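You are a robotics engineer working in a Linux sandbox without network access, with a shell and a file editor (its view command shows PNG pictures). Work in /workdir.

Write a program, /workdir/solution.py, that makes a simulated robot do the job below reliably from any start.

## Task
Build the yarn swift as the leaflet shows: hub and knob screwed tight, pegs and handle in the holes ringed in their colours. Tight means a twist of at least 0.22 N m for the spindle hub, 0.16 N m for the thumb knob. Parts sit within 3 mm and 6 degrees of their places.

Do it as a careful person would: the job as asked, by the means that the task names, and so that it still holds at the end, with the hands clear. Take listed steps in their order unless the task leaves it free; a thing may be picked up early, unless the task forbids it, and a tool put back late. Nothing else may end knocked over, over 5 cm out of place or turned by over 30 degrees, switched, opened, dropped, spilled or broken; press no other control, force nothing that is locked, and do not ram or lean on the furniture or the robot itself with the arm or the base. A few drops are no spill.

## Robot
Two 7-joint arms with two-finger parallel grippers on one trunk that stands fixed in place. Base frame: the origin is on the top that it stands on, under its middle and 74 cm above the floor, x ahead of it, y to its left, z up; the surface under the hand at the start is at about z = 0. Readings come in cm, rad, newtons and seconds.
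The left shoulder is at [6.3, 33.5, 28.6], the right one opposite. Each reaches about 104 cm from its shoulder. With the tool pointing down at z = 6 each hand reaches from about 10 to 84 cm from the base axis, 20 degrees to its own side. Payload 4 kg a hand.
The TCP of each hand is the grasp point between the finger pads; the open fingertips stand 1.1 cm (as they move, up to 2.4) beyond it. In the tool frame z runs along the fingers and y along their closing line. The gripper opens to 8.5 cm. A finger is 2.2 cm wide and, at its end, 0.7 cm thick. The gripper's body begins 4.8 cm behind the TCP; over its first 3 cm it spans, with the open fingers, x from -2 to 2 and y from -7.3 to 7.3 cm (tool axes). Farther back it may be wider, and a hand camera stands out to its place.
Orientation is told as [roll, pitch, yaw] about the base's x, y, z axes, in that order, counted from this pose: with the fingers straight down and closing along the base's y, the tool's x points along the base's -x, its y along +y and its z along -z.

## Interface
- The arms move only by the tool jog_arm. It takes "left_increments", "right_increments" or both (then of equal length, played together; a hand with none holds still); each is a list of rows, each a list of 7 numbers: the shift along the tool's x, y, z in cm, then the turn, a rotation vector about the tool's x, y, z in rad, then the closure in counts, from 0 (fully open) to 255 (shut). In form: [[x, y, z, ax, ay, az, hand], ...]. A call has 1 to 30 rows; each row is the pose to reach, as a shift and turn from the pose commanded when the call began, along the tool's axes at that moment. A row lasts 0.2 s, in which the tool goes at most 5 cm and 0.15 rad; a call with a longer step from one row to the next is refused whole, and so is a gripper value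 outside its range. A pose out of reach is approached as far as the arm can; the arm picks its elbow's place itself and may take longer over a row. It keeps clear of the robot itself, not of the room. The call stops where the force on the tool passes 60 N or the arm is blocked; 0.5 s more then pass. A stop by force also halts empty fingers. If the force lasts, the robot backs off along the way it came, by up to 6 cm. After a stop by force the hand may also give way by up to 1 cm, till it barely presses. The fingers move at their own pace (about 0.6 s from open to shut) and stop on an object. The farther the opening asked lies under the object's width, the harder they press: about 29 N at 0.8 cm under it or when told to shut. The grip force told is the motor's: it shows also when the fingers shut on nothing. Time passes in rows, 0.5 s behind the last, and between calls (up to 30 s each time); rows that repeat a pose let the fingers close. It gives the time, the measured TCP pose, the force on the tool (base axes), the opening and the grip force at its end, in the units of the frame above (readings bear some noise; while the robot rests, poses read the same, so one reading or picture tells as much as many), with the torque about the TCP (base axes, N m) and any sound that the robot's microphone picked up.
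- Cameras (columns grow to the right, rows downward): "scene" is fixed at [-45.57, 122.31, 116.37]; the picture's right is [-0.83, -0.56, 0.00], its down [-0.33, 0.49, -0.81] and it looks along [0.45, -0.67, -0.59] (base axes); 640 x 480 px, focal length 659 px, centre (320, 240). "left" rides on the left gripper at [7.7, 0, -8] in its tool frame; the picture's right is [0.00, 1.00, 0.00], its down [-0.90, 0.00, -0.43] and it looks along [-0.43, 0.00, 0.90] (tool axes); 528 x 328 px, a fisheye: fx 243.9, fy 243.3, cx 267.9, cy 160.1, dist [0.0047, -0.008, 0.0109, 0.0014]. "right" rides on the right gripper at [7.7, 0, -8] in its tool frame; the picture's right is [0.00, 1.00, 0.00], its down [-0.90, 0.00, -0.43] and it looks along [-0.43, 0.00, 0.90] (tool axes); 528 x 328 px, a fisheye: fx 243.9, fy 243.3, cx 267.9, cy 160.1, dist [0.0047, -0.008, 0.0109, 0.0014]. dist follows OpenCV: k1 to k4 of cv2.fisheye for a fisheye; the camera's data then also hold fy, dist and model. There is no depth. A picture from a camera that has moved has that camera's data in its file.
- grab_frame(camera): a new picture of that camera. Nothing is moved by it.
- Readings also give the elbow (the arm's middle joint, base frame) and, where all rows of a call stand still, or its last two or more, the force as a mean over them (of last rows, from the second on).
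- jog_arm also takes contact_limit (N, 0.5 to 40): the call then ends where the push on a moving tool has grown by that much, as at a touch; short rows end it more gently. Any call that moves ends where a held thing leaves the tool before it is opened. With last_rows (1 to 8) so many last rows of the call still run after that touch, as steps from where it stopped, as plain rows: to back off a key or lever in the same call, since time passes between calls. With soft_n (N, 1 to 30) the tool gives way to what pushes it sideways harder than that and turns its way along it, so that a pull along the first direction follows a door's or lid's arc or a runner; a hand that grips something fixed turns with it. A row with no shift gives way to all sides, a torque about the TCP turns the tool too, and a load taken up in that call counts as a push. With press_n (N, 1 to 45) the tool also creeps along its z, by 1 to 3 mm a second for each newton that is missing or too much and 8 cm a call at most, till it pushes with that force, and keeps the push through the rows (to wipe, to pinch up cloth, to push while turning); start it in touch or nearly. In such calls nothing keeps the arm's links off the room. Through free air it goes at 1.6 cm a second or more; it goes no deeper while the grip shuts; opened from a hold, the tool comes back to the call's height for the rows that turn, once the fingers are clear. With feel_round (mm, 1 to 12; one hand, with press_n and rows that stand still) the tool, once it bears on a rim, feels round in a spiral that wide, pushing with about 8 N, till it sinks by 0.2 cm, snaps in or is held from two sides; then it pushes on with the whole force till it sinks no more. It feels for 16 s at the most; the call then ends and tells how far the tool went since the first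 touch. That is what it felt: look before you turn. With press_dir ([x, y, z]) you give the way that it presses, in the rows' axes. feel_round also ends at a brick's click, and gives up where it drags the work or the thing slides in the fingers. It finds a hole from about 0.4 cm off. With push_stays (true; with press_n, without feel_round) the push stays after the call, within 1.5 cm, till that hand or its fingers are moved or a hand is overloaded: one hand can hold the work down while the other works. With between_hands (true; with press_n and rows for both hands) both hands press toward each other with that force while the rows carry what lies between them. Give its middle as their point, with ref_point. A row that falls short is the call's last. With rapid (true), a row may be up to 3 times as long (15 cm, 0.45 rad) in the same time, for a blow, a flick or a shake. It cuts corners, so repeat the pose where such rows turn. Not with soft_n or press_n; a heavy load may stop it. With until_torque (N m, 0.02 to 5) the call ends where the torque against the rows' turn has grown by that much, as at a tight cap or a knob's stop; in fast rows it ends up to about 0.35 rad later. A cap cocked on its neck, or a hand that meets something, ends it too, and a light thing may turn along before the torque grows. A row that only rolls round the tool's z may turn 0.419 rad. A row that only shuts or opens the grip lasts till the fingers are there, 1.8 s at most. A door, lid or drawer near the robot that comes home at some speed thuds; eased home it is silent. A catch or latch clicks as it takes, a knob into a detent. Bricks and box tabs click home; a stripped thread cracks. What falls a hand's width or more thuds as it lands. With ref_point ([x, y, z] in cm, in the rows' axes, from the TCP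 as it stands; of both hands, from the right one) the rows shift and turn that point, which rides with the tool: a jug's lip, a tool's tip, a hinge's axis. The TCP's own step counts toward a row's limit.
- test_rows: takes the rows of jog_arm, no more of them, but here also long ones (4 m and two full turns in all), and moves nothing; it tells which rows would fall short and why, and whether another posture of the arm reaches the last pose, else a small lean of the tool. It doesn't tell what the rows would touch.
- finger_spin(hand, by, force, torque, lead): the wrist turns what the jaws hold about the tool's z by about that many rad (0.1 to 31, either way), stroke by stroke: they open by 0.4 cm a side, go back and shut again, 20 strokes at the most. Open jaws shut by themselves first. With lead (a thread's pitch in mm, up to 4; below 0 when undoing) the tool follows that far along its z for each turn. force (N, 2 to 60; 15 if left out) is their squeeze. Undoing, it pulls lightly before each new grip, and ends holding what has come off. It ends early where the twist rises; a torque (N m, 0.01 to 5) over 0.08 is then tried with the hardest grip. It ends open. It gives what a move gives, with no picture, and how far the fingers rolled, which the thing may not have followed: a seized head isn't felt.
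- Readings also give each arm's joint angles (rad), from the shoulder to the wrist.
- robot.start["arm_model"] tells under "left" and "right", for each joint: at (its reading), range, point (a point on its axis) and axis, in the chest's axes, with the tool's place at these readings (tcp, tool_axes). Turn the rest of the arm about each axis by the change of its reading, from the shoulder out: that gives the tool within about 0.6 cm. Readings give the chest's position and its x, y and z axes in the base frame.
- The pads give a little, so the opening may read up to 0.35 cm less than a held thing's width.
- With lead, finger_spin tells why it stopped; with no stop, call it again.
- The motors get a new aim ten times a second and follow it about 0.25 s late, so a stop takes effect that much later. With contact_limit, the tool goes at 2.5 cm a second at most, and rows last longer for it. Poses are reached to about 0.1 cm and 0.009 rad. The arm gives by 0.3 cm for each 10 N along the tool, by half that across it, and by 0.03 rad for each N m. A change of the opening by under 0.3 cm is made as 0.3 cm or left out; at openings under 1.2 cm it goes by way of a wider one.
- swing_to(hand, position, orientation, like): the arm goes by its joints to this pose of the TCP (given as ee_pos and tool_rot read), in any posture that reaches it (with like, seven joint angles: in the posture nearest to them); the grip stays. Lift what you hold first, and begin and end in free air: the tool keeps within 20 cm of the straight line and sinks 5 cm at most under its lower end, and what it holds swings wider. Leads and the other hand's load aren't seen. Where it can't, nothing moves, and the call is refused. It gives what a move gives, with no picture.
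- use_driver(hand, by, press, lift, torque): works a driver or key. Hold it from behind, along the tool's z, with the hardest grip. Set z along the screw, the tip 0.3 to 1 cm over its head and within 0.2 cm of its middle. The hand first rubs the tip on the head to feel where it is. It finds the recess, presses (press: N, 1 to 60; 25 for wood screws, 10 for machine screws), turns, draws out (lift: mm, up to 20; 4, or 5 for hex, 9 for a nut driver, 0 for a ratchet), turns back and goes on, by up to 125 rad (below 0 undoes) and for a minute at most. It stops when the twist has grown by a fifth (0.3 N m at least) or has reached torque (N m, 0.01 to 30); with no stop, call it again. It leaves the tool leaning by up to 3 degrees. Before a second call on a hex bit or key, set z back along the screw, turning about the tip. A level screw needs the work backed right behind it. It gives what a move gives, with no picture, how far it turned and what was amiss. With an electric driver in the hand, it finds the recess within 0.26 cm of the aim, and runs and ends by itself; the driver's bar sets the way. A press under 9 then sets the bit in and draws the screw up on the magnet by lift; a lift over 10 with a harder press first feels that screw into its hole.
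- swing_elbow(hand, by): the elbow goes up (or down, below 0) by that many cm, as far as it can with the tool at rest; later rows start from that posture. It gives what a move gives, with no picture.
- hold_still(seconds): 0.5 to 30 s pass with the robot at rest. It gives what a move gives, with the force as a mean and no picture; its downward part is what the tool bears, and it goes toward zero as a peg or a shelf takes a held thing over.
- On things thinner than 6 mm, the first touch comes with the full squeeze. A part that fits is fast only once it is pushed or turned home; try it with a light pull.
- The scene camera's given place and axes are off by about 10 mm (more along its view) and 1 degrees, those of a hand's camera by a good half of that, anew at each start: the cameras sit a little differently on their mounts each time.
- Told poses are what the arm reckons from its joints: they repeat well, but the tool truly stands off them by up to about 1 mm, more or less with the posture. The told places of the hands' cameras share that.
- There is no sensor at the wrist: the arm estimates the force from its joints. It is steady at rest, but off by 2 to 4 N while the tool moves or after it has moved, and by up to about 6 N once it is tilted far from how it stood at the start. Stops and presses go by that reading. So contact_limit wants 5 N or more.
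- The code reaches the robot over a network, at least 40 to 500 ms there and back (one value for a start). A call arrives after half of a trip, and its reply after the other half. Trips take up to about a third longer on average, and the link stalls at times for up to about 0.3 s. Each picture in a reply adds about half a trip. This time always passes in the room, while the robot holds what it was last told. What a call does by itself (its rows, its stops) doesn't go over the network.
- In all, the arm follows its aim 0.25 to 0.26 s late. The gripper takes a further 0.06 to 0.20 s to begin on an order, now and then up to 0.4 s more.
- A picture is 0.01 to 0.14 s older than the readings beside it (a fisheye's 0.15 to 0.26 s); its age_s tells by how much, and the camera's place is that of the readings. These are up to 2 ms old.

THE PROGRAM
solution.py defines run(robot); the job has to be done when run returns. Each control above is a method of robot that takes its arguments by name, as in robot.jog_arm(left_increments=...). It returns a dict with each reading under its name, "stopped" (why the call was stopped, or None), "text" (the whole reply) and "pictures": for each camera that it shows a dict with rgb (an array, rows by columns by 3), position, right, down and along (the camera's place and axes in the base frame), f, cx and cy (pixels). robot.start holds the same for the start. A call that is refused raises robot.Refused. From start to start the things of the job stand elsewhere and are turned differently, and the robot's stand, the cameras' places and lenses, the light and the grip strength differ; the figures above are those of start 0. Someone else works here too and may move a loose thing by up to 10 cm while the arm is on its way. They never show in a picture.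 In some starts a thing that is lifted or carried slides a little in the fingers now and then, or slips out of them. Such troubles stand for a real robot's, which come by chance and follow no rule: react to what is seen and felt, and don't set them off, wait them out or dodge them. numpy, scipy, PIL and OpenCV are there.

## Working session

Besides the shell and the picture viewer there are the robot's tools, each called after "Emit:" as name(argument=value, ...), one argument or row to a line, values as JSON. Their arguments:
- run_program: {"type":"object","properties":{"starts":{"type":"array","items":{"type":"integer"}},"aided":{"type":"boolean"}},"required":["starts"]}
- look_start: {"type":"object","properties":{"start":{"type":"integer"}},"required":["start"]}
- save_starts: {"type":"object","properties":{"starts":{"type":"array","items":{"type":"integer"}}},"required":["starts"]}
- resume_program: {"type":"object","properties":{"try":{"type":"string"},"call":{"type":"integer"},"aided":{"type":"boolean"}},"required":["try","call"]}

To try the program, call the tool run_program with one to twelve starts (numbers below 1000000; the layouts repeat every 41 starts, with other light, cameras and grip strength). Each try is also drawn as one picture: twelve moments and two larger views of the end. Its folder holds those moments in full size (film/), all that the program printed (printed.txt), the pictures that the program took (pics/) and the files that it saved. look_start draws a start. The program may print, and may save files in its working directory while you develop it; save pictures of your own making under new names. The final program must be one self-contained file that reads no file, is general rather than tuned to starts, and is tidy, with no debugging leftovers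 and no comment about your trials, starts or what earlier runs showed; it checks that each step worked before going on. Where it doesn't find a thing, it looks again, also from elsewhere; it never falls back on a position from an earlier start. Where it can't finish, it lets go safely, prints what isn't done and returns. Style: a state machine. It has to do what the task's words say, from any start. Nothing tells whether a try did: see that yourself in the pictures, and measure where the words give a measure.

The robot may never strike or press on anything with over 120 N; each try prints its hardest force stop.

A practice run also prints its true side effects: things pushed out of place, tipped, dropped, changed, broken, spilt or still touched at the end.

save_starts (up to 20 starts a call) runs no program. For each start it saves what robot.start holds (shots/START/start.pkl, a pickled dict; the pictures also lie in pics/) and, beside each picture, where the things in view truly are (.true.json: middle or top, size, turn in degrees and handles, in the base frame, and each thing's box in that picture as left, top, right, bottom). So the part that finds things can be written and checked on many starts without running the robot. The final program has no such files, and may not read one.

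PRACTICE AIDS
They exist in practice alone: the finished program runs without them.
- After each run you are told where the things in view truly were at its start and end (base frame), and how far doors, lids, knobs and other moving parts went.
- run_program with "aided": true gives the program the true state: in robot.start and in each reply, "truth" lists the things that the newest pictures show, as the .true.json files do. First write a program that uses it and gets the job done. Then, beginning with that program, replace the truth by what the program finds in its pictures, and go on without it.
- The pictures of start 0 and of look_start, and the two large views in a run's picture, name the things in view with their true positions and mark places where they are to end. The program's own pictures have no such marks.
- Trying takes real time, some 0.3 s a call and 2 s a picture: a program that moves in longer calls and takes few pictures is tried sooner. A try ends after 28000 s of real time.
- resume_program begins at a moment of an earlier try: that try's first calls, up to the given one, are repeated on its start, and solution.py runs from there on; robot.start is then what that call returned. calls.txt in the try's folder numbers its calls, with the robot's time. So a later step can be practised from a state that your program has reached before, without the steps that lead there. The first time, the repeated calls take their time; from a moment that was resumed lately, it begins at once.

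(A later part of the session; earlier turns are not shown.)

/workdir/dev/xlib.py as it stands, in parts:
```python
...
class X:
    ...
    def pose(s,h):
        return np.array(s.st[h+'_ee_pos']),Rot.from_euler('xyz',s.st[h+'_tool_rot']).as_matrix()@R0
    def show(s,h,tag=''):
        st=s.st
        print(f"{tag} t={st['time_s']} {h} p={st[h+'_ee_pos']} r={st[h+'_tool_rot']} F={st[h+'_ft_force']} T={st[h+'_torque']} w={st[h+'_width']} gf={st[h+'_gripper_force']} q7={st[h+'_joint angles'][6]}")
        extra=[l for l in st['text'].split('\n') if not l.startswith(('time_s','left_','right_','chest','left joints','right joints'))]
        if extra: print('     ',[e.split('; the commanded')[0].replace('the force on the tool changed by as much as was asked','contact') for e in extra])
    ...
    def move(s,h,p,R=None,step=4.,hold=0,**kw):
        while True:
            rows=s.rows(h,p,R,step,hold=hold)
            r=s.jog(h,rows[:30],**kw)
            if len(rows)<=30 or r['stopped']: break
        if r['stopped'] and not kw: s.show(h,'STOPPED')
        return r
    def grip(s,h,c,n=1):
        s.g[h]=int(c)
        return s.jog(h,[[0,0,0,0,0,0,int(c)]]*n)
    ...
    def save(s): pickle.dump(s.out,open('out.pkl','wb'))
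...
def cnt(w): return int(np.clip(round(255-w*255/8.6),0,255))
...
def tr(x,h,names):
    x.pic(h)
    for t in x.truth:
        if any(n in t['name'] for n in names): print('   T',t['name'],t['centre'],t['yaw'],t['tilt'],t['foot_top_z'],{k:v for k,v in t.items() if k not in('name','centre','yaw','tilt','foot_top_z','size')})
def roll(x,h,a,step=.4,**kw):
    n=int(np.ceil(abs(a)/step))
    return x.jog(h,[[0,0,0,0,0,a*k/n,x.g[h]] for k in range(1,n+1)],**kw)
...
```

```bash
cd /workdir; sed -n '12,190p' runs/019_start0/log.txt | cut -c1-230
```

```text
  15.1 CALIBRATE studded foot bar
  76.0 mount left [-0.19 -0.21 -0.08] [-0.11  0.25  0.11] 0.9
  76.0 mount right [-0.15 -0.56 -0.21] [-0.73  0.23  0.11] 0.9
  76.0 SEARCH studded foot bar
  76.0 CHOOSE_SITE studded foot bar
  76.0 site 33.5 -1.5 0.0 cost 1.5 
  76.0 PLAN studded foot bar
  76.0    try studded foot bar right 0.16 from [ 1.1  34.86  2.79  1.79  0.    0.  ] to [ 0.92 39.6   2.79  2.22  0.    0.  ] open 5.4 True True
  76.0 PICK studded foot bar
  83.8 confirm studded foot bar matched 0.96 like 0.99 sight 0.83 moved [0.08 0.05] [studded [ 0.05  0.01 -0.05] y-0.4 tilt 0.0/0]
  89.3    grasp off [-0.    0.03  0.02]
  92.7 CARRY studded foot bar
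  95.4 SET_DOWN studded foot bar
  95.4    hold 1.91 1.91 slid [-0.01 -0.05  0.22] -2.99 [studded [ 0.05  0.06 -0.01] y0.2 tilt 3.1/3]
 100.7    | ["right joints allow a turn about the tool's z of: [3.316, -5.061]", 'stopped in row 9 (right hand): the force on the tool changed by as much as was asked'] z 2.95 F [-0.2 -0.2  0.2]
 100.7    set down -0.03
 104.1 confirm studded foot bar matched 0.96 like 0.99 sight 0.88 moved [-0.04 -0.02] [studded [ 0.07  0.08 -0.05] y-0.2 tilt 0.0/0]
 104.1 BUILT studded foot bar
 104.1 PLAN cross foot bar
 104.1    try cross foot bar right 0.96 from [ 1.12 48.47  2.79  2.33  0.    0.  ] to [ 0.77 38.14  2.79  3.94  0.    0.  ] open 5.4 True True
 104.1 PICK cross foot bar
 109.4 confirm cross foot bar matched 0.94 like 0.96 sight 0.76 moved [ 0.05 -0.1 ] [cross [ 0.05  0.04 -0.05] y-0.2 tilt 0.0/0]
 114.8    grasp off [0.03 0.01 0.05]
 118.8 CARRY cross foot bar
 125.0 INSERT cross foot bar
 125.0    hold 1.73 1.73 slid [-0.02 -0.02  0.03] 0.09 [cross [ 0.04  0.08 -0.02] y-0.4 tilt 0.1/0]
 125.0    swift matched 0.66 like 0.85 [studded [ 0.08  0.05 -0.05] y-0.1 tilt 0.0/0]
 127.7    hold 1.96 1.96 slid [ 0.04 -0.03 -0.05] -0.25 [cross [-0.04  0.03 -0.07] y0.0 tilt 0.3/0]
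 127.7    swift matched 0.72 like 0.82 [studded [ 0.06  0.02 -0.05] y-0.1 tilt 0.0/0]
 130.2    over [0.03 0.02 3.08]
 134.3    | ["right joints allow a turn about the tool's z of: [5.061, -3.316]", 'stopped in row 15 (right hand): the force on the tool changed by as much as was asked'] z 2.82 F [ 0.1 -0.6 -1.4]
 134.3    lowered 0.0 [ 0.1 -0.6 -1.4]
 134.3 CHECK cross foot bar
 138.1    swift matched 0.63 like 1.0 [studded [-0.02  0.01 -0.05] y-0.1 tilt 0.0/0]
 138.1    sits cross foot bar [ 0.    0.   -0.01] matched 0.99 like 0.68 0.65 [cross [-0.02  0.01 -0.06] y-0.0 tilt 0.2/0]
 138.1 BUILT cross foot bar
 138.1 PLAN spindle hub
 145.3    try spindle hub left 5.14 from [ 0.27 34.58  2.78  3.66 -0.79 -0.  ] to [ 0.26 48.73  2.55  3.14  0.79 -0.  ] open 5.38 True True
 145.3 PICK spindle hub
 151.8 confirm spindle hub matched 0.0 like 0.0 sight 1.0 moved [ 0.39 -0.44] [spindle [ 5.27  5.79 -0.03]  tilt 90.0/90]
 151.8 find spindle hub 0.77 [35.34 38.71  1.77] [spindle [ 0.14  1.51 -0.03]  tilt 90.0/90]
 151.8 TROUBLE PICK the spindle hub isn't where it was
 151.8 RECOVER spindle hub
 156.1 SEARCH spindle hub
 156.1 PLAN spindle hub
 156.1    try spindle hub left 4.75 from [ 0.15 29.36  2.78  4.36 -0.79  0.  ] to [-0.54 46.46  2.55  5.05  0.79  0.  ] open 5.38 True True
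 156.1 PICK spindle hub
 159.7 confirm spindle hub matched 0.39 like 0.92 sight 1.0 moved [ 0.05 -0.33] [spindle [ 0.23  1.17 -0.03]  tilt 90.0/90]
 159.7 find spindle hub 0.85 [35.11 36.93  1.77] [spindle [-0.09 -0.27 -0.03]  tilt 90.0/90]
 159.7 TROUBLE PICK the spindle hub isn't where it was
 159.7 RECOVER spindle hub
 164.0 SEARCH spindle hub
 164.0 PLAN spindle hub
 164.0    try spindle hub left 4.57 from [ 0.09 28.91  2.78  4.41 -0.79  0.  ] to [-0.54 46.45  2.55  5.04  0.79  0.  ] open 5.38 True True
 164.0 PICK spindle hub
 167.0 confirm spindle hub matched 0.64 like 0.96 sight 1.0 moved [0.   0.03] [spindle [-0.08 -0.25 -0.03]  tilt 90.0/90]
 172.7    grasp off [ 0.03 -0.02 -0.03]
 176.4 CARRY spindle hub
 185.1 SET_DOWN spindle hub
 185.1    hold 1.65 1.65 slid [0.04 0.02 0.02] -0.69 [spindle [-0.    0.06 -0.24]  tilt 0.7/0]
 190.8    | ["left joints allow a turn about the tool's z of: [6.109, -1.571]", 'stopped in row 9 (left hand): the force on the tool changed by as much as was asked'] z 2.4 F [ 0.7 -0.2 -1.2]
 190.8    set down -0.1
 194.5 confirm spindle hub matched 0.94 like 0.8 sight 1.0 moved [-0.06 -0.01] [spindle [-0.04 -0.04 -0.  ]  tilt 0.0/0]
 194.5 PLAN spindle hub
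 194.5    try spindle hub left 0.02 from [-0.52 46.12  3.6   5.02  0.   -0.  ] to [-0.9  44.18  7.    4.87  0.   -0.  ] open 5.38 True True
 194.5 PICK spindle hub
 200.6 confirm spindle hub matched 0.82 like 0.93 sight 1.0 moved [-0.   -0.01] [spindle [-0.04 -0.05  0.  ]  tilt 0.0/0]
 206.2    grasp off [ 0.05 -0.01 -0.02]
 209.9 CARRY spindle hub
 214.2 INSERT spindle hub
 214.2    hold 1.54 1.54 slid [-0.06  0.    0.14] -1.04 [spindle [ 0.   -0.02 -0.1 ]  tilt 0.9/0]
 214.2    swift matched 0.68 like 0.82 [studded [-0.11 -0.1  -0.05] y-0.2 tilt 0.0/0]
 217.0    hold 1.62 1.62 slid [-0.06 -0.01  0.07] -0.87 [spindle [-0.09 -0.06 -0.18]  tilt 0.9/1]
 217.0    swift matched 0.61 like 0.82 [studded [-0.05 -0.14 -0.05] y-0.0 tilt 0.0/0]
 219.6    over [-0.04 -0.02  1.01]
 222.0    | ["left joints allow a turn about the tool's z of: [5.76, -2.269]", 'stopped in row 7 (left hand): the force on the tool changed by as much as was asked'] z 7.04 F [-0.2  0.3  0.6]
 222.0    lowered -0.18 [-0.2  0.3  0.6]
 222.0 SCREW spindle hub
 228.7    stroke 225.0 turns 0.62 at [33.58 -1.62  6.84] [ 0.5  7.2 16.8] [-0.19 -0.2   0.03] 3.59
 244.4    stroke 224.84 turns 1.25 at [33.63 -1.65  6.5 ] [-0.8  6.4 13.3] [-0.07 -0.13 -0.03] 3.59
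 259.9    stroke 224.81 turns 1.87 at [33.59 -1.64  6.5 ] [-0.6  5.1 14.4] [-0.16  0.07  0.  ] 3.59
 277.4    stroke 224.76 turns 2.5 at [33.64 -1.68  6.48] [-2.   3.9 14. ] [ 0.14 -0.01  0.06] 3.59
 289.7    | ["left joints allow a turn about the tool's z of: [5.061, -3.142]", 'stopped in row 7 (left hand): the torque grew by the amount asked'] z 6.56 F [-1.6  1.4  0. ]
 289.7    stroke 44.05 turns 2.62 at [33.55 -1.66  6.56] [-1.6  1.4  0. ] [-0.16 -0.23  0.04] 3.59
 290.9    tighten [33.56 -1.66  6.55] [-4.   4.1 12.6] [-0.09 -0.17  0.13]
 292.0        [('studd', 0.0, 2.1), ('lower', 179.0, 1.1), ('spind', 116.0, 7.4)]
 292.0    tighten [33.56 -1.66  6.54] [-4.3  6.3 15.9] [-0.31 -0.06  0.05]
 293.7    tighten [33.57 -1.66  6.54] [-3.6  3.6 13.2] [-0.05 -0.09  0.01]
 294.8        [('studd', 0.0, 2.1), ('lower', 179.0, 1.1), ('spind', 107.0, 7.4)]
 294.8    tighten [33.57 -1.66  6.54] [-5.1  5.9 16.1] [-0.18 -0.23  0.  ]
 296.6    tighten [33.58 -1.67  6.54] [-3.1  3.3 13.8] [ 0.07 -0.04  0.05]
 297.7        [('studd', 0.0, 2.1), ('lower', 179.0, 1.1), ('spind', 98.0, 7.4)]
 297.7    tighten [33.58 -1.67  6.54] [-3.3  5.7 12.6] [-0.21  0.04  0.03]
 299.4    tighten [33.59 -1.68  6.54] [-4.6  5.  15.6] [-0.15 -0.18  0.04]
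 300.5        [('studd', 0.0, 2.1), ('lower', 179.0, 1.1), ('spind', 89.0, 7.4)]
 300.5    tighten [33.6  -1.68  6.54] [-3.9  6.3 13. ] [-0.37 -0.09  0.03]
 302.3    tighten [33.6  -1.66  6.55] [-4.6  3.9 16.9] [ 0.06 -0.15  0.02]
 303.4        [('studd', 0.0, 2.1), ('lower', 179.0, 1.1), ('spind', 80.0, 7.4)]
 303.4    tighten [33.6  -1.67  6.55] [-2.6  4.4 13.9] [-0.02  0.02  0.01]
 319.2    stroke 224.83 turns 3.25 at [33.55 -1.69  6.5 ] [-3.1  4.5 13.9] [-0.21 -0.21 -0.03] 3.59
 337.1    stroke 224.72 turns 3.87 at [33.68 -1.73  6.5 ] [-1.8  2.7 12.9] [ 0.07 -0.09  0.03] 3.59
 353.0    stroke 224.63 turns 4.49 at [33.63 -1.76  6.5 ] [-1.5  2.8 13. ] [-0.03  0.12 -0.04] 3.59
 368.9    stroke 224.93 turns 5.12 at [33.68 -1.76  6.47] [-2.3  3.4 12.8] [-0.03 -0.1   0.03] 3.56
 387.3    stroke 224.92 turns 5.74 at [33.73 -1.78  6.49] [-1.5  3.4 12.6] [ 0.26 -0.12 -0.1 ] 3.56
 406.7    stroke 225.06 turns 6.37 at [33.74 -1.95  6.49] [-0.5  2.4 13.5] [-0.21 -0.07 -0.1 ] 3.56
 423.6    stroke 224.9 turns 6.99 at [33.76 -1.95  6.49] [-5.   2.4 16. ] [-0.12 -0.38 -0.11] 3.56
 441.9    stroke 224.79 turns 7.62 at [33.73 -1.95  6.48] [ 0.1  1.5 11.8] [ 0.03  0.02 -0.01] 3.56
 460.6    stroke 225.17 turns 8.24 at [33.81 -1.97  6.48] [ 1.1  2.8 12.3] [-0.24 -0.11  0.05] 3.56
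 477.5    stroke 224.92 turns 8.87 at [33.86 -1.98  6.49] [-3.5  2.2 15. ] [ 0.03 -0.55 -0.03] 3.56
 495.9    stroke 224.68 turns 9.49 at [33.89 -2.    6.49] [-3.7  2.1 15.3] [-0.01  0.01 -0.06] 3.56
 512.5    stroke 224.7 turns 10.12 at [33.9  -2.01  6.47] [-2.5  2.2 15.9] [-0.12  0.13  0.03] 3.56
 531.0    stroke 224.8 turns 10.74 at [33.92 -1.99  6.48] [-5.5  1.5 12.9] [-0.16 -0.41  0.05] 3.56
 547.2    stroke 224.89 turns 11.36 at [33.93 -2.06  6.48] [-5.9  3.4 17. ] [-0.08 -0.47  0.03] 3.56
 564.7    stroke 225.0 turns 11.99 at [33.98 -2.08  6.49] [-1.2  2.4 13. ] [-0.19 -0.08  0.12] 3.56
 583.9    stroke 224.88 turns 12.61 at [34.06 -2.03  6.48] [-0.9  2.  11.9] [-0.09 -0.25  0.06] 3.56
 594.1 TROUBLE SCREW the spindle hub doesn't get tight
 594.1 RECOVER spindle hub
 597.2 CARRY spindle hub
 600.3 SET_DOWN spindle hub
 600.3    hold 1.64 1.64 slid [-0.3  -0.02 -0.36] -1.09 [spindle [-0.18 -0.14 -0.34]  tilt 1.5/0]
 604.1    | ["left joints allow a turn about the tool's z of: [5.236, -2.094]", 'stopped in row 1 (left hand): the force on the tool changed by as much as was asked'] z 6.55 F [-1.6  3.1  0.9]
 604.1    set down 3.03
 604.1 TROUBLE SET_DOWN the spindle hub met something 3.0 cm above the table
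 604.1 RECOVER spindle hub
 607.2 CARRY spindle hub
 609.8 SET_DOWN spindle hub
 609.8    hold 1.65 1.65 slid [-0.08  0.01 -0.07] -0.86 [spindle [-0.13 -0.17 -0.28]  tilt 1.0/0]
 614.1    | ["left joints allow a turn about the tool's z of: [5.236, -2.094]", 'stopped in row 3 (left hand): the force on the tool changed by as much as was asked'] z 6.56 F [0.5 0.1 0.2]
 614.1    set down 3.11
 614.1 TROUBLE SET_DOWN the spindle hub met something 3.1 cm above the table
 614.1 RECOVER spindle hub
 617.0 CARRY spindle hub
 619.5 SET_DOWN spindle hub
 619.5    hold 1.64 1.64 slid [-0.02  0.01 -0.01] -0.62 [spindle [-0.12 -0.13 -0.27]  tilt 1.1/0]
 624.0    | ["left joints allow a turn about the tool's z of: [5.236, -2.094]", 'stopped in row 4 (left hand): the force on the tool changed by as much as was asked'] z 6.58 F [-2.   0.7  1.1]
 624.0    set down 3.14
 624.0 TROUBLE SET_DOWN the spindle hub met something 3.1 cm above the table
 624.0 RECOVER spindle hub
 627.1 CARRY spindle hub
 629.7 SET_DOWN spindle hub
 629.7    hold 1.67 1.67 slid [-0.04  0.    0.  ] -0.75 [spindle [-0.09 -0.09 -0.25]  tilt 1.0/1]
 633.5    | ["left joints allow a turn about the tool's z of: [5.236, -2.094]", 'stopped in row 1 (left hand): the force on the tool changed by as much as was asked'] z 6.56 F [-0.2 -0.7 -1.6]
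 633.5    set down 3.12
 633.5 TROUBLE SET_DOWN the spindle hub met something 3.1 cm above the table
 633.5 RECOVER spindle hub
 636.4 CARRY spindle hub
 639.0 SET_DOWN spindle hub
 639.0    hold 1.63 1.63 slid [-0.04  0.01 -0.03] -0.76 [spindle [-0.05 -0.1  -0.26]  tilt 1.0/1]
 643.4    | ["left joints allow a turn about the tool's z of: [5.236, -2.094]", 'stopped in row 3 (left hand): the force on the tool changed by as much as was asked'] z 6.58 F [ 0.6  0.7 -0.8]
 643.4    set down 3.16
 643.4 TROUBLE SET_DOWN the spindle hub met something 3.2 cm above the table
 643.4 RECOVER spindle hub
 646.5 CARRY spindle hub
 649.1 SET_DOWN spindle hub
 649.1    hold 1.68 1.68 slid [-0.03  0.02  0.02] -0.65 [spindle [-0.04 -0.14 -0.25]  tilt 1.2/1]
 653.0    | ["left joints allow a turn about the tool's z of: [5.236, -1.92]", 'stopped in row 1 (left hand): the force on the tool changed by as much as was asked'] z 6.58 F [ 1.3  0.2 -1.2]
 653.0    set down 3.15
 653.0 TROUBLE SET_DOWN the spindle hub met something 3.1 cm above the table
 653.0 GIVE_UP spindle hub
 654.4    | ["left joints allow a turn about the tool's z of: [5.236, -1.92]", 'stopped in row 2 (left hand): the force on the tool changed by as much as was asked'] z 6.59 F [ 0.2  1.1 -2.6]
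```

View /workdir/runs/019_start0/film.png

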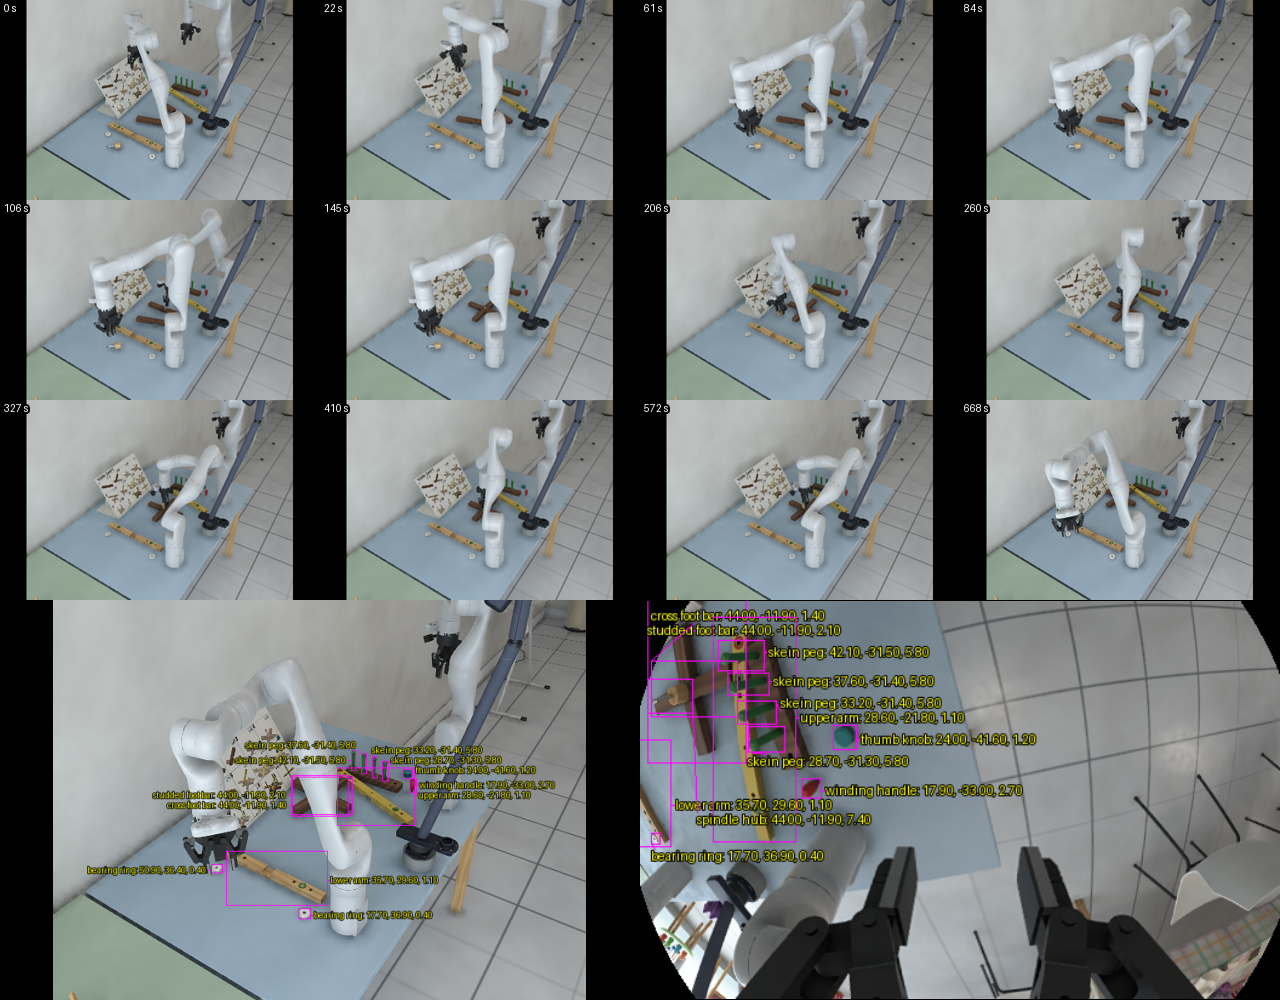

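```bash
cd /workdir; ls runs dev; ls runs/014_start0; for r in runs/00[5-9]_start0 runs/01[0-4]_start0; do echo == $r; tail -n 12 $r/printed.txt | cut -c1-220; done
```

```text
dev:
a.png
b.png
build.sh
cam.py
dv.py
e1.py
e10.py
e11.py
e2.py
e3.py
e4.py
e5.py
e6.py
e7.py
e8.py
e9.py
l.png
last.sh
lay.py
lay0.png
lay12.png
lay24.png
m1.py
m2.py
mont.py
p1.py
p2.py
p3.py
s1.py
sc.png
t1.py
t2.py
t3.py
t4.py
t5.py
t6.py
t7.py
t8.py
tints.pkl
xlib.py

runs:
003_start0
004_start0
005_start0
006_start0
007_start0
008_start0
009_start0
010_start0
011_start0
012_start0
013_start0
014_start0
015_start0
015_start11
015_start15
015_start2
015_start22
015_start8
016_start15
016_start2
016_start8
017_start11
017_start13
017_start15
017_start2
017_start20
017_start22
017_start23
017_start24
017_start3
017_start4
017_start7
017_start8
018_start0
018_start12
018_start28
018_start3
019_start0
019_start12
019_start28
019_start3
calls.txt
film
film.png
log.txt
out.pkl
pics
printed.txt
solution.py
== runs/005_start0
 t=81.2 left p=[28.61, 11.01, 2.74] r=[-0.004, -0.005, -2.831] F=[0.5, 1.3, -0.1] T=[-0.29, -0.05, 0.02] w=5.95 gf=0.0 q=[0.951, 0.581, 0.25, 2.29, -0.454, 0.319, -0.62] stop=None
grip t=83.3 left p=[28.62, 10.99, 2.76] r=[-0.002, -0.003, -2.831] F=[0.6, 0.5, 0.2] T=[-0.34, 0.0, 0.09] w=3.59 gf=28.8 q=[0.949, 0.579, 0.248, 2.292, -0.454, 0.318, -0.618] stop=None
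   T cross foot bar [31.8, 12.0, 8.6] -162.0 0 [7.2, 10.0] {}
 t=89.5 left p=[32.13, -4.33, 6.54] r=[0.0, -0.002, -1.821] F=[-0.4, 0.4, -0.5] T=[-0.16, -0.09, 0.11] w=3.59 gf=29.0 q=[1.377, 0.728, 0.646, 1.82, -0.599, 0.798, -1.74] stop=None
   T studded foot bar [33.0, -1.0, 2.1] -14.0 0 [0.0, 4.1] {}
   T cross foot bar [33.0, -1.0, 5.2] -105.0 0 [3.8, 6.5] {}
STOPPED t=95.5 left p=[32.18, -4.36, 2.76] r=[0.0, -0.003, -1.822] F=[-1.0, 1.0, 0.0] T=[-0.24, -0.08, 0.04] w=3.59 gf=29.1 q=[1.351, 0.801, 0.609, 1.838, -0.675, 0.719, -1.677] stop=stopped in row 21 (left hand): the fo
      ["stopped in row 21 (left hand): the force on the tool changed by as much as was asked; the commanded pose now lies on the row's line, as far along as the tool got"]
 t=95.5 left p=[32.18, -4.36, 2.76] r=[0.0, -0.003, -1.822] F=[-1.0, 1.0, 0.0] T=[-0.24, -0.08, 0.04] w=3.59 gf=29.1 q=[1.351, 0.801, 0.609, 1.838, -0.675, 0.719, -1.677] stop=stopped in row 21 (left hand): the force on 
      ["stopped in row 21 (left hand): the force on the tool changed by as much as was asked; the commanded pose now lies on the row's line, as far along as the tool got"]
   T studded foot bar [33.0, -1.0, 2.1] -14.0 0 [0.0, 4.1] {}
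   T cross foot bar [33.1, -1.1, 1.4] -104.0 0 [0.0, 2.7] {}
== runs/006_start0
== runs/007_start0
== runs/008_start0
== runs/009_start0
== runs/010_start0
== runs/011_start0
== runs/012_start0
== runs/013_start0
== runs/014_start0
```

```bash
cd /workdir; grep -l "spindle hub" runs/0{0,1}*/log.txt | head -20; for r in 007 008; do echo == $r; grep -v "^  *\[" runs/${r}_start0/log.txt | cut -c1-200 | head -70; done
```

```text
runs/006_start0/log.txt
runs/007_start0/log.txt
runs/008_start0/log.txt
runs/009_start0/log.txt
runs/010_start0/log.txt
runs/011_start0/log.txt
runs/014_start0/log.txt
runs/018_start0/log.txt
runs/018_start12/log.txt
runs/018_start28/log.txt
runs/018_start3/log.txt
runs/019_start0/log.txt
runs/019_start12/log.txt
runs/019_start28/log.txt
runs/019_start3/log.txt
== 007
 t=114.4 left p=[39.03, 41.93, 2.49] r=[0.0, 0.962, 0.702] F=[-1.6, 2.1, 0.3] T=[-0.35, -0.17, 0.45] w=3.56 gf=28.5 q7=2.8
 t=116.1 left p=[39.07, 41.93, 3.57] r=[0.0, 0.962, 0.702] F=[0.1, 1.9, -1.1] T=[-0.33, 0.01, 0.03] w=3.56 gf=29.0 q7=2.794
   T spindle hub [40.5, 43.2, 2.8] -44.0 90 [1.0, 4.6] {}
   T spindle hub [40.5, 43.2, 2.8] -44.0 90 [1.0, 4.6] {}
 t=122.6 left p=[39.02, 41.88, 12.46] r=[0.0, 0.962, 0.702] F=[0.0, 1.5, 0.0] T=[-0.28, -0.04, 0.12] w=3.56 gf=28.8 q7=2.754
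   T spindle hub [40.5, 43.1, 11.8] -39.0 90 [9.9, 13.6] {}
 t=124.7 left p=[48.01, 44.0, 13.94] r=[0.002, 0.611, 0.695] F=[-0.9, 0.4, -2.4] T=[-0.25, 0.0, 0.03] w=3.56 gf=28.8 q7=2.71
   T spindle hub [49.6, 45.3, 14.0] -139.0 70 [11.0, 17.1] {}
 t=126.8 left p=[48.0, 43.97, 14.07] r=[-0.003, 0.258, 0.7] F=[0.1, 0.9, -1.0] T=[-0.32, 0.03, -0.06] w=3.56 gf=28.8 q7=2.649
   T spindle hub [49.4, 45.3, 14.8] -139.0 50 [10.8, 18.7] {}
 t=129.3 left p=[48.03, 44.07, 13.98] r=[0.002, -0.169, 0.698] F=[-0.6, 0.2, 0.0] T=[-0.02, -0.15, -0.05] w=3.56 gf=28.6 q7=2.393
   T spindle hub [49.1, 45.0, 15.4] -140.0 25 [11.0, 19.8] {}
 t=132.0 left p=[47.98, 44.01, 14.06] r=[-0.003, -0.609, 0.702] F=[-0.2, -0.9, -1.3] T=[0.18, -0.22, 0.04] w=3.56 gf=28.7 q7=1.667
   T spindle hub [48.5, 44.5, 15.9] -140.0 0 [11.9, 19.9] {}
== 008
 t=136.2 left p=[48.14, 43.94, 2.54] r=[-0.005, -0.614, 0.702] F=[-0.7, -1.8, 0.8] T=[0.31, -0.13, 0.17] w=3.56 gf=28.5 q7=1.658
   T spindle hub [48.7, 44.4, 4.4] -140.0 0 [0.4, 8.4] {}
   T spindle hub [48.8, 44.4, 4.0] -141.0 0 [0.0, 8.0] {}
grip t=152.5 left p=[48.77, 44.39, 3.71] r=[-0.002, -0.003, 2.613] F=[0.3, 1.7, -0.1] T=[-0.14, -0.14, -0.05] w=3.59 gf=28.7 q7=1.218
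   T spindle hub [48.8, 44.4, 14.3] -141.0 0 [10.3, 18.3] {}
   T spindle hub [33.0, -1.0, 8.8] -141.0 0 [4.8, 12.8] {}
 t=163.4 left p=[32.97, -1.02, 7.14] r=[-0.002, -0.003, 2.613] F=[0.0, 0.3, -0.2] T=[-0.01, -0.08, 0.17] w=3.59 gf=28.8 q7=-0.009
   T studded foot bar [33.0, -1.0, 2.1] -14.0 0 [0.0, 4.1] {}
   T cross foot bar [33.0, -1.0, 1.4] -104.0 0 [0.0, 2.7] {}
   T spindle hub [33.0, -1.0, 7.4] -141.0 0 [3.4, 11.4] {}
 t=191.7 left p=[32.97, -1.09, 7.01] r=[0.002, -0.004, -0.546] F=[1.1, 0.1, 0.3] T=[-0.02, 0.08, -0.1] w=5.36 gf=0.1 q7=2.138
   T studded foot bar [32.9, -1.1, 2.1] -16.0 0 [0.0, 4.1] {}
   T cross foot bar [32.9, -1.0, 1.4] -105.0 0 [0.0, 2.7] {}
   T spindle hub [32.9, -1.1, 7.3] -142.0 0 [3.3, 11.3] {}
 t=256.1 left p=[33.05, -1.0, 6.82] r=[-0.002, -0.004, -1.417] F=[-0.7, 1.2, -0.5] T=[-0.16, -0.3, 0.01] w=5.36 gf=0.2 q7=2.805
   T studded foot bar [33.1, -1.0, 2.1] -17.0 0 [0.0, 4.1] {}
   T cross foot bar [33.1, -1.0, 1.4] -106.0 0 [0.0, 2.7] {}
   T spindle hub [33.1, -1.0, 7.0] 169.0 0 [3.0, 11.0] {}
```

```bash
cd /workdir; for r in 008 009 010 011; do echo == $r; sed -n '/^def run/,$p' runs/${r}_start0/solution.py | cut -c1-200; done; for r in 009 010; do echo == $r; grep -v "foot bar" runs/${r}_start0/log.txt | cut -c1-220 | head -60; done
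```

```text
== 008
def run(robot):
    x=X(robot); h='left'; x.g[h]=255
    b=np.array([48,44,0.])
    x.move(h,b+UP*3.2); x.move(h,b+UP*1.2,step=.25,contact_limit=5); x.show(h);  tr(x,h,['hub'])
    x.grip(h,cnt(6.5)); p,R=x.pose(h); x.move(h,p-R[:,2]*4+UP*2); tr(x,h,['hub']); x.move(h,p-R[:,2]*4+UP*10)
    b=np.array(x.find('spindle hub')[0]['centre'])*[1,1,0]
    x.move(h,b+UP*13,TR(150)); x.pic(h); x.move(h,b+UP*3.7,hold=1); x.pic(h); x.grip(h,255); x.show(h,'grip'); 
    x.move(h,b+UP*14); tr(x,h,['hub'])
    C=np.array([33.0,-1.0,0])
    x.move(h,C+UP*14); x.move(h,C+UP*8.5,hold=2); tr(x,h,['hub'])
    x.move(h,C+UP*6,step=.2,contact_limit=5); x.show(h); tr(x,h,['hub','foot'])
    x.upd(robot.hold_still(seconds=.5))
    x.upd(robot.finger_spin(hand=h,by=6.3,lead=1.25,force=15,torque=0.07)); x.show(h); tr(x,h,['hub','foot'])
    x.upd(robot.finger_spin(hand=h,by=31,lead=1.25,force=15,torque=0.07)); x.show(h); tr(x,h,['hub','foot'])
    x.save()
== 009
def run(robot):
    x=X(robot); h='left'; x.g[h]=cnt(5.3)
    for k in range(3):
        r=x.upd(robot.finger_spin(hand=h,by=31,lead=1.25,force=15,torque=0.3)); x.show(h); tr(x,h,['hub','foot'])
        print({k:v for k,v in r.items() if not k.startswith(('left','right','chest','text','truth'))})
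    x.save()
== 010
def run(robot):
    x=X(robot); h='left'; x.g[h]=cnt(5.3)
    for s in range(3):
        p,R=x.pose(h); x.move(h,[32.9,-1.4,6.5]); roll(x,h,-2.7-x.st['left_joint angles'][6]); x.show(h,'back')
        x.grip(h,255); x.show(h,'grip')
        x.jog(h,[[0,0,0,0,0,0,255]]*6,press_n=15); x.show(h,'press')
        if s==0:
            roll(x,h,5.4,step=.3,press_n=15,until_torque=0.15); x.show(h,'roll'); tr(x,h,['hub','stud'])
        if s==1:
            roll(x,h,5.4,step=.3,press_n=15,until_torque=0.15); x.show(h,'roll'); tr(x,h,['hub','stud'])
        if s==2:
            for k in range(22):
                roll(x,h,.1,step=.05,press_n=15); x.show(h,'roll')
                if k%3==0: tr(x,h,['hub','stud'])
        x.grip(h,cnt(5.3)); x.show(h,'open')
    tr(x,h,['hub','stud'])
    x.save()
== 011
def run(robot):
    x=X(robot); h='left'; x.g[h]=cnt(5.3); C=np.array([33,-1.5,0]); Y=-28
    x.move(h,C+UP*18); turn_to(x,h,150)
    b=np.array([50.9,36.4,0]); x.move(h,[45,25,18],TR(120)); x.move(h,b+UP*12,TR(90)); x.grip(h,cnt(5)); x.move(h,b+UP*2.5,hold=1); x.pic(h); x.grip(h,255); x.show(h,'grip')
    x.move(h,b+UP*18); x.move(h,C+UP*18,TR(120)); put(x,h,C+UP*13.6,8.4,['ring','hub']); x.grip(h,cnt(5)); x.move(h,C+UP*18); tr(x,h,['ring'])
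    c=np.array([35.7,29.6,0]); g=c-3.5*dirv(-1)
    x.move(h,g+UP*18,TR(179)); x.move(h,g+UP*2.7,hold=1); x.grip(h,255); x.show(h,'grip'); x.move(h,g+UP*17); tr(x,h,['lower'])
    g=C-3.5*dirv(Y); x.move(h,g+UP*17,TR(Y+180)); put(x,h,g+UP*13.9,9.4,['lower','hub']); x.grip(h,cnt(5)); x.move(h,g+UP*20); tr(x,h,['lower'])
    Y=x.find('lower arm')[0]['yaw']
    x.move(h,[35,35,25],TR(150))
    h='right'
    x.move(h,[35,-35,25],TR(90)); c=np.array([28.6,-20.1,0]); g=c-3.5*dirv(-16)
    x.grip(h,cnt(5)); x.move(h,g+UP*18,TR(164)); x.move(h,g+UP*2.7,hold=1); x.grip(h,255); x.show(h,'grip'); x.move(h,g+UP*17); tr(x,h,['upper'])
    u=(Y+90+180)%180-180
    g=C-3.5*dirv(u); x.move(h,g+UP*17,TR(u+180)); put(x,h,g+UP*13.9,9.4,['upper','lower']); x.grip(h,cnt(5)); x.move(h,g+UP*20); tr(x,h,['upper','lower'])
    x.save()
== 009
 t=313.8 left p=[32.93, -1.45, 6.7] r=[-0.004, -0.007, -1.428] F=[-0.7, 0.6, -0.2] T=[-0.17, -0.16, -0.06] w=5.33 gf=0.0 q7=2.8
      ['fingers rolled: 12.566', 'strokes: 5']
   T spindle hub [32.9, -1.4, 6.8] 174.0 0 [2.8, 10.8] {}
{'stopped': None, 'time_s': 313.8, 'fingers rolled': 12.566, 'strokes': 5, 'pictures': {}}
 t=374.4 left p=[32.8, -1.2, 6.54] r=[0.0, 0.004, -1.422] F=[-0.6, 0.7, -0.4] T=[-0.21, -0.15, -0.1] w=5.33 gf=0.1 q7=2.784
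      ['fingers rolled: 12.566', 'strokes: 5']
   T spindle hub [32.9, -1.3, 6.7] 177.0 0 [2.7, 10.7] {}
{'stopped': None, 'time_s': 374.4, 'fingers rolled': 12.566, 'strokes': 5, 'pictures': {}}
 t=442.6 left p=[32.93, -1.11, 6.59] r=[0.0, 0.0, 0.733] F=[-0.1, 1.2, -0.8] T=[-0.2, -0.09, -0.08] w=5.25 gf=0.1 q7=0.997
      ['fingers rolled: 7.261', 'strokes: 7']
   T spindle hub [32.7, -1.3, 6.7] 54.0 0 [2.7, 10.7] {}
{'stopped': None, 'time_s': 442.6, 'fingers rolled': 7.261, 'strokes': 7, 'pictures': {}}
== 010
back t=320.3 left p=[32.88, -1.46, 6.5] r=[0.002, -0.001, -2.211] F=[-0.2, 1.6, -0.2] T=[-0.25, -0.08, -0.03] w=5.33 gf=0.1 q7=-0.939
grip t=322.3 left p=[32.87, -1.43, 6.48] r=[0.0, -0.001, -2.211] F=[-0.2, 1.2, 0.4] T=[-0.2, -0.11, 0.0] w=3.56 gf=29.2 q7=-0.939
press t=324.4 left p=[32.88, -1.44, 6.48] r=[0.0, -0.003, -2.211] F=[-3.4, 4.1, 16.2] T=[-0.08, -0.03, -0.04] w=3.56 gf=29.0 q7=-0.939
roll t=335.9 left p=[32.99, -1.48, 6.39] r=[-0.002, -0.005, -1.079] F=[-0.5, 0.8, -0.6] T=[0.04, -0.12, 0.06] w=3.56 gf=29.0 q7=2.964
      ['stopped in row 19 (left hand): the torque grew by the amount asked']
   T spindle hub [32.9, -1.4, 6.7] -121.0 0 [2.7, 10.7] {}
open t=338.0 left p=[33.0, -1.48, 6.39] r=[-0.002, -0.005, -1.079] F=[-0.3, 0.5, -0.7] T=[0.02, -0.15, 0.04] w=5.28 gf=0.1 q7=2.964
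back t=344.6 left p=[32.86, -1.43, 6.49] r=[0.002, -0.007, -1.71] F=[-0.1, 0.9, -0.3] T=[-0.25, -0.13, -0.01] w=5.28 gf=0.1 q7=-1.382
grip t=346.6 left p=[32.87, -1.39, 6.48] r=[0.004, -0.007, -1.714] F=[0.1, 1.2, -0.5] T=[-0.26, -0.27, -0.04] w=3.59 gf=28.3 q7=-1.379
press t=348.7 left p=[32.89, -1.4, 6.47] r=[0.002, -0.009, -1.714] F=[-3.9, 3.9, 15.2] T=[-0.17, -0.23, -0.03] w=3.59 gf=29.1 q7=-1.379
roll t=350.5 left p=[32.93, -1.42, 6.46] r=[0.004, -0.009, -2.152] F=[-2.2, 1.9, 0.4] T=[-0.19, -0.3, -0.04] w=3.59 gf=28.7 q7=-0.993
      ['stopped in row 3 (left hand): the torque grew by the amount asked']
   T spindle hub [32.9, -1.4, 6.7] -146.0 0 [2.7, 10.7] {}
open t=352.4 left p=[32.99, -1.44, 6.48] r=[0.004, -0.009, -2.152] F=[-1.9, 1.1, 1.1] T=[-0.17, -0.45, 0.0] w=5.28 gf=0.1 q7=-0.993
back t=356.1 left p=[32.85, -1.38, 6.45] r=[-0.005, -0.005, -0.444] F=[0.8, 0.8, -1.5] T=[-0.15, 0.03, 0.02] w=5.28 gf=0.3 q7=-2.536
grip t=358.1 left p=[32.85, -1.4, 6.5] r=[-0.007, -0.005, -0.445] F=[0.6, 0.8, 0.2] T=[-0.01, 0.02, -0.01] w=3.56 gf=29.0 q7=-2.534
press t=360.2 left p=[32.86, -1.41, 6.5] r=[-0.007, -0.005, -0.445] F=[-2.8, 3.0, 15.6] T=[0.11, 0.06, -0.01] w=3.56 gf=28.6 q7=-2.534
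roll t=361.6 left p=[32.87, -1.4, 6.5] r=[-0.007, -0.005, -0.54] F=[-2.2, 3.4, 12.8] T=[-0.01, 0.06, 0.09] w=3.56 gf=29.0 q7=-2.445
   T spindle hub [32.9, -1.4, 6.7] -151.0 0 [2.7, 10.7] {}
roll t=363.5 left p=[32.88, -1.4, 6.5] r=[-0.007, -0.005, -0.635] F=[-2.0, 4.6, 15.6] T=[-0.1, 0.05, 0.06] w=3.56 gf=29.1 q7=-2.354
roll t=364.8 left p=[32.89, -1.4, 6.5] r=[-0.009, -0.005, -0.735] F=[-3.6, 4.1, 15.2] T=[-0.16, -0.03, 0.33] w=3.56 gf=28.9 q7=-2.26
roll t=366.1 left p=[32.95, -1.47, 6.42] r=[-0.012, -0.009, -0.838] F=[-2.6, 2.5, 13.2] T=[-0.04, 0.01, 0.09] w=3.59 gf=29.1 q7=-2.157
   T spindle hub [32.9, -1.5, 6.7] -164.0 0 [2.7, 10.7] {}
roll t=368.0 left p=[33.02, -1.54, 6.32] r=[-0.007, -0.013, -0.939] F=[-0.4, 1.0, 13.5] T=[-0.07, -0.02, 0.1] w=3.59 gf=29.2 q7=-2.066
roll t=369.4 left p=[32.98, -1.53, 6.14] r=[-0.005, -0.014, -1.038] F=[-1.0, 0.4, 11.0] T=[-0.15, -0.15, 0.27] w=3.56 gf=28.7 q7=-1.972
roll t=370.7 left p=[32.99, -1.54, 6.01] r=[-0.004, -0.015, -1.134] F=[0.4, 0.3, 11.4] T=[-0.2, -0.06, 0.47] w=3.56 gf=28.8 q7=-1.878
   T spindle hub [32.9, -1.5, 6.7] -165.0 0 [2.7, 10.7] {}
roll t=372.7 left p=[32.99, -1.56, 5.85] r=[-0.004, -0.016, -1.234] F=[-1.4, -0.2, 13.3] T=[-0.12, -0.04, 0.51] w=3.59 gf=28.4 q7=-1.784
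roll t=374.1 left p=[32.99, -1.55, 5.84] r=[-0.005, -0.012, -1.326] F=[-2.0, 0.3, 16.4] T=[-0.04, -0.24, 0.56] w=3.59 gf=29.3 q7=-1.702
roll t=375.4 left p=[32.98, -1.58, 5.84] r=[-0.004, -0.019, -1.435] F=[-2.0, 0.0, 15.3] T=[-0.18, -0.1, 0.39] w=3.59 gf=28.7 q7=-1.595
   T spindle hub [32.9, -1.5, 6.7] -168.0 0 [2.7, 10.7] {}
roll t=377.3 left p=[32.97, -1.58, 5.84] r=[0.0, -0.019, -1.532] F=[-0.8, -0.8, 14.4] T=[-0.02, 0.03, 0.43] w=3.56 gf=28.7 q7=-1.504
roll t=378.6 left p=[32.96, -1.58, 5.84] r=[-0.002, -0.017, -1.627] F=[-1.7, -0.4, 15.9] T=[-0.05, -0.22, 0.29] w=3.56 gf=28.3 q7=-1.421
roll t=379.9 left p=[32.94, -1.58, 5.83] r=[0.002, -0.018, -1.725] F=[-2.9, 0.1, 16.6] T=[-0.08, -0.26, 0.45] w=3.56 gf=29.0 q7=-1.33
   T spindle hub [32.9, -1.4, 6.7] -171.0 0 [2.7, 10.7] {}
roll t=381.9 left p=[32.94, -1.58, 5.84] r=[0.001, -0.017, -1.827] F=[-2.1, 0.6, 16.2] T=[-0.28, 0.03, 0.5] w=3.56 gf=28.8 q7=-1.239
roll t=383.2 left p=[32.92, -1.55, 5.83] r=[0.003, -0.017, -1.927] F=[-2.6, 1.4, 14.1] T=[-0.09, -0.08, 0.25] w=3.56 gf=28.8 q7=-1.148
roll t=384.5 left p=[32.92, -1.53, 5.82] r=[0.005, -0.014, -2.03] F=[-2.2, 1.7, 18.1] T=[0.06, -0.09, 0.47] w=3.59 gf=28.7 q7=-1.058
   T spindle hub [32.9, -1.4, 6.7] -171.0 0 [2.7, 10.7] {}
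roll t=386.5 left p=[32.91, -1.52, 5.83] r=[0.007, -0.014, -2.133] F=[-1.1, 1.1, 13.6] T=[-0.07, 0.03, 0.18] w=3.59 gf=29.0 q7=-0.967
roll t=387.8 left p=[32.91, -1.52, 5.83] r=[0.007, -0.014, -2.238] F=[-3.0, 2.0, 13.9] T=[-0.03, -0.16, 0.38] w=3.56 gf=28.7 q7=-0.874
roll t=389.2 left p=[32.91, -1.51, 5.83] r=[0.009, -0.012, -2.335] F=[-1.7, 0.8, 13.0] T=[0.38, -0.02, 0.31] w=3.56 gf=29.1 q7=-0.787
   T spindle hub [33.0, -1.5, 6.7] -172.0 0 [2.7, 10.7] {}
roll t=391.1 left p=[32.91, -1.51, 5.83] r=[0.01, -0.012, -2.421] F=[-3.4, 1.1, 16.5] T=[0.18, -0.08, 0.73] w=3.51 gf=29.0 q7=-0.71
roll t=392.4 left p=[32.91, -1.5, 5.82] r=[0.011, -0.012, -2.518] F=[-2.6, 1.0, 15.9] T=[0.41, 0.0, 0.83] w=3.56 gf=28.8 q7=-0.627
roll t=393.8 left p=[32.92, -1.49, 5.82] r=[0.01, -0.007, -2.625] F=[-2.2, 1.6, 15.5] T=[0.14, 0.02, 0.62] w=3.56 gf=29.2 q7=-0.536
   T spindle hub [33.0, -1.5, 6.7] -175.0 0 [2.7, 10.7] {}
open t=396.4 left p=[32.92, -1.49, 5.85] r=[0.011, -0.007, -2.63] F=[-0.7, 0.5, 0.7] T=[0.0, -0.22, 0.0] w=5.28 gf=0.1 q7=-0.534
   T spindle hub [33.0, -1.5, 6.7] -175.0 0 [2.7, 10.7] {}
```

```bash
cd /workdir; cat dev/xlib.py | cut -c1-220; awk '$0 ~ /2[12][0-9]\.[0-9]|23[0-9]\.[0-9]|24[0-5]\.[0-9]/' runs/019_start0/calls.txt | cut -c1-200 | head -30
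```

```text
import numpy as np, pickle, time
_log=open('log.txt','w')
def print(*a):
    _log.write(' '.join(str(k) for k in a)+'\n'); _log.flush()
from scipy.spatial.transform import Rotation as Rot
R0=np.diag([-1.,1,-1])
np.set_printoptions(precision=3,suppress=True,linewidth=200)
def Rz(a): return Rot.from_rotvec([0,0,a]).as_matrix()
def Ry(a): return Rot.from_rotvec([0,a,0]).as_matrix()
def Rx(a): return Rot.from_rotvec([a,0,0]).as_matrix()
def TR(yaw,pitch=0,roll=0): return Rz(np.radians(yaw))@Ry(np.radians(pitch))@Rx(np.radians(roll))@R0
class X:
    def __init__(s,robot):
        s.r=robot; s.st=dict(robot.start); s.g={'left':0,'right':0}; s.out=[]; s.truth={}
        s.upd(robot.start)
    def upd(s,r):
        s.st.update(r)
        if r.get('truth'):
            s.truth=r['truth']
        return r
    def pose(s,h):
        return np.array(s.st[h+'_ee_pos']),Rot.from_euler('xyz',s.st[h+'_tool_rot']).as_matrix()@R0
    def show(s,h,tag=''):
        st=s.st
        print(f"{tag} t={st['time_s']} {h} p={st[h+'_ee_pos']} r={st[h+'_tool_rot']} F={st[h+'_ft_force']} T={st[h+'_torque']} w={st[h+'_width']} gf={st[h+'_gripper_force']} q7={st[h+'_joint angles'][6]}")
        extra=[l for l in st['text'].split('\n') if not l.startswith(('time_s','left_','right_','chest','left joints','right joints'))]
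        if extra: print('     ',[e.split('; the commanded')[0].replace('the force on the tool changed by as much as was asked','contact') for e in extra])
    def rows(s,h,p,R=None,step=4.,astep=0.13,hold=0):
        p0,Rc=s.pose(h)
        if R is None: R=Rc
        d=Rc.T@(np.array(p,float)-p0); w=Rot.from_matrix(Rc.T@R).as_rotvec()
        n=max(1,int(np.ceil(max(np.linalg.norm(d)/step,np.linalg.norm(w)/astep))))
        return [list(map(float,np.r_[d*min(1,k/n),w*min(1,k/n)]))+[s.g[h]] for k in range(1,n+1+hold)]
    def jog(s,h,rows,**kw):
        return s.upd(s.r.jog_arm(**{h+'_increments':rows},**kw))
    def move(s,h,p,R=None,step=4.,hold=0,**kw):
        while True:
            rows=s.rows(h,p,R,step,hold=hold)
            r=s.jog(h,rows[:30],**kw)
            if len(rows)<=30 or r['stopped']: break
        if r['stopped'] and not kw: s.show(h,'STOPPED')
        return r
    def grip(s,h,c,n=1):
        s.g[h]=int(c)
        return s.jog(h,[[0,0,0,0,0,0,int(c)]]*n)
    def swing(s,h,p,R,like=None):
        kw={} if like is None else {'like':list(like)}
        try:
            return s.upd(s.r.swing_to(hand=h,position=list(map(float,p)),orientation=list(map(float,Rot.from_matrix(R@R0).as_euler('xyz'))),**kw))
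        except s.r.Refused as e:
            print('refused',p,e)
    def pic(s,h,tag=''):
        r=s.r.grab_frame(camera=h); s.truth=r.get('truth')
        p=dict(r['pictures'][h]); p['tag']=tag; p['truth']=s.truth; p['st']={k:v for k,v in s.st.items() if k not in('pictures','arm_model')}; p['hand']=h
        s.out.append(p); return p
    def save(s): pickle.dump(s.out,open('out.pkl','wb'))
    def find(s,name): return [t for t in s.truth if t['name']==name]
def cnt(w): return int(np.clip(round(255-w*255/8.6),0,255))
def dirv(d): return np.array([np.cos(np.radians(d)),np.sin(np.radians(d)),0])
UP=np.array([0,0,1.])
def tr(x,h,names):
    x.pic(h)
    for t in x.truth:
        if any(n in t['name'] for n in names): print('   T',t['name'],t['centre'],t['yaw'],t['tilt'],t['foot_top_z'],{k:v for k,v in t.items() if k not in('name','centre','yaw','tilt','foot_top_z','size')})
def roll(x,h,a,step=.4,**kw):
    n=int(np.ceil(abs(a)/step))
    return x.jog(h,[[0,0,0,0,0,a*k/n,x.g[h]] for k in range(1,n+1)],**kw)
def turn_to(x,h,yaw):
    p,R=x.pose(h); q=x.st[h+'_joint angles']
    cur=np.arctan2(-R[1,0],-R[0,0]); az=np.arctan2(p[1]-(33 if h=='left' else -33),p[0]-6)
    a=(cur-az)%(2*np.pi); b=(np.radians(yaw)-az)%(2*np.pi)
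    if abs(a-b)>.01: roll(x,h,a-b)
def put(x,h,p,zend,names,press=6):
    x.move(h,p,hold=2); tr(x,h,names)
    x.move(h,[p[0],p[1],zend-.4],step=.3,contact_limit=5); x.show(h,'down')
    if x.pose(h)[0][2]>zend+.25:
        x.jog(h,[[0,0,0,0,0,0,255]]*5,press_n=press,feel_round=3); x.show(h,'feel')
    tr(x,h,names)
113 210.4 s test_rows
114 214.2 s jog_arm
115 214.6 s grab_frame
116 217.0 s jog_arm
117 217.4 s grab_frame
118 219.6 s jog_arm
119 222.0 s jog_arm
120 228.7 s jog_arm
121 230.5 s jog_arm
122 232.0 s jog_arm
123 235.7 s jog_arm
124 237.7 s jog_arm
125 244.4 s jog_arm
```

```bash
cd /workdir; cat > dev/e12.py <<'E'
def run(robot):
    x=X(robot); h='left'; x.g[h]=255
    x.show(h,'start'); tr(x,h,['hub','stud'])
    for s in range(4):
        kw=dict(press_n=14) if s<2 else dict(press_n=5) if s==2 else {}
        for k in range(3):
            roll(x,h,1.3,step=.14,**kw); x.show(h,'roll'); tr(x,h,['hub','stud'])
        x.grip(h,cnt(4.9)); x.show(h,'open'); tr(x,h,['hub'])
        p,R=x.pose(h); x.move(h,[p[0],p[1],7.1]); 
        roll(x,h,-3.9); x.show(h,'back'); tr(x,h,['hub'])
        x.grip(h,255); x.show(h,'grip'); tr(x,h,['hub'])
    x.save()
E
cp solution.py dev/keep.py; cat dev/xlib.py dev/e12.py > solution.py
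```

```text
(no output)
```

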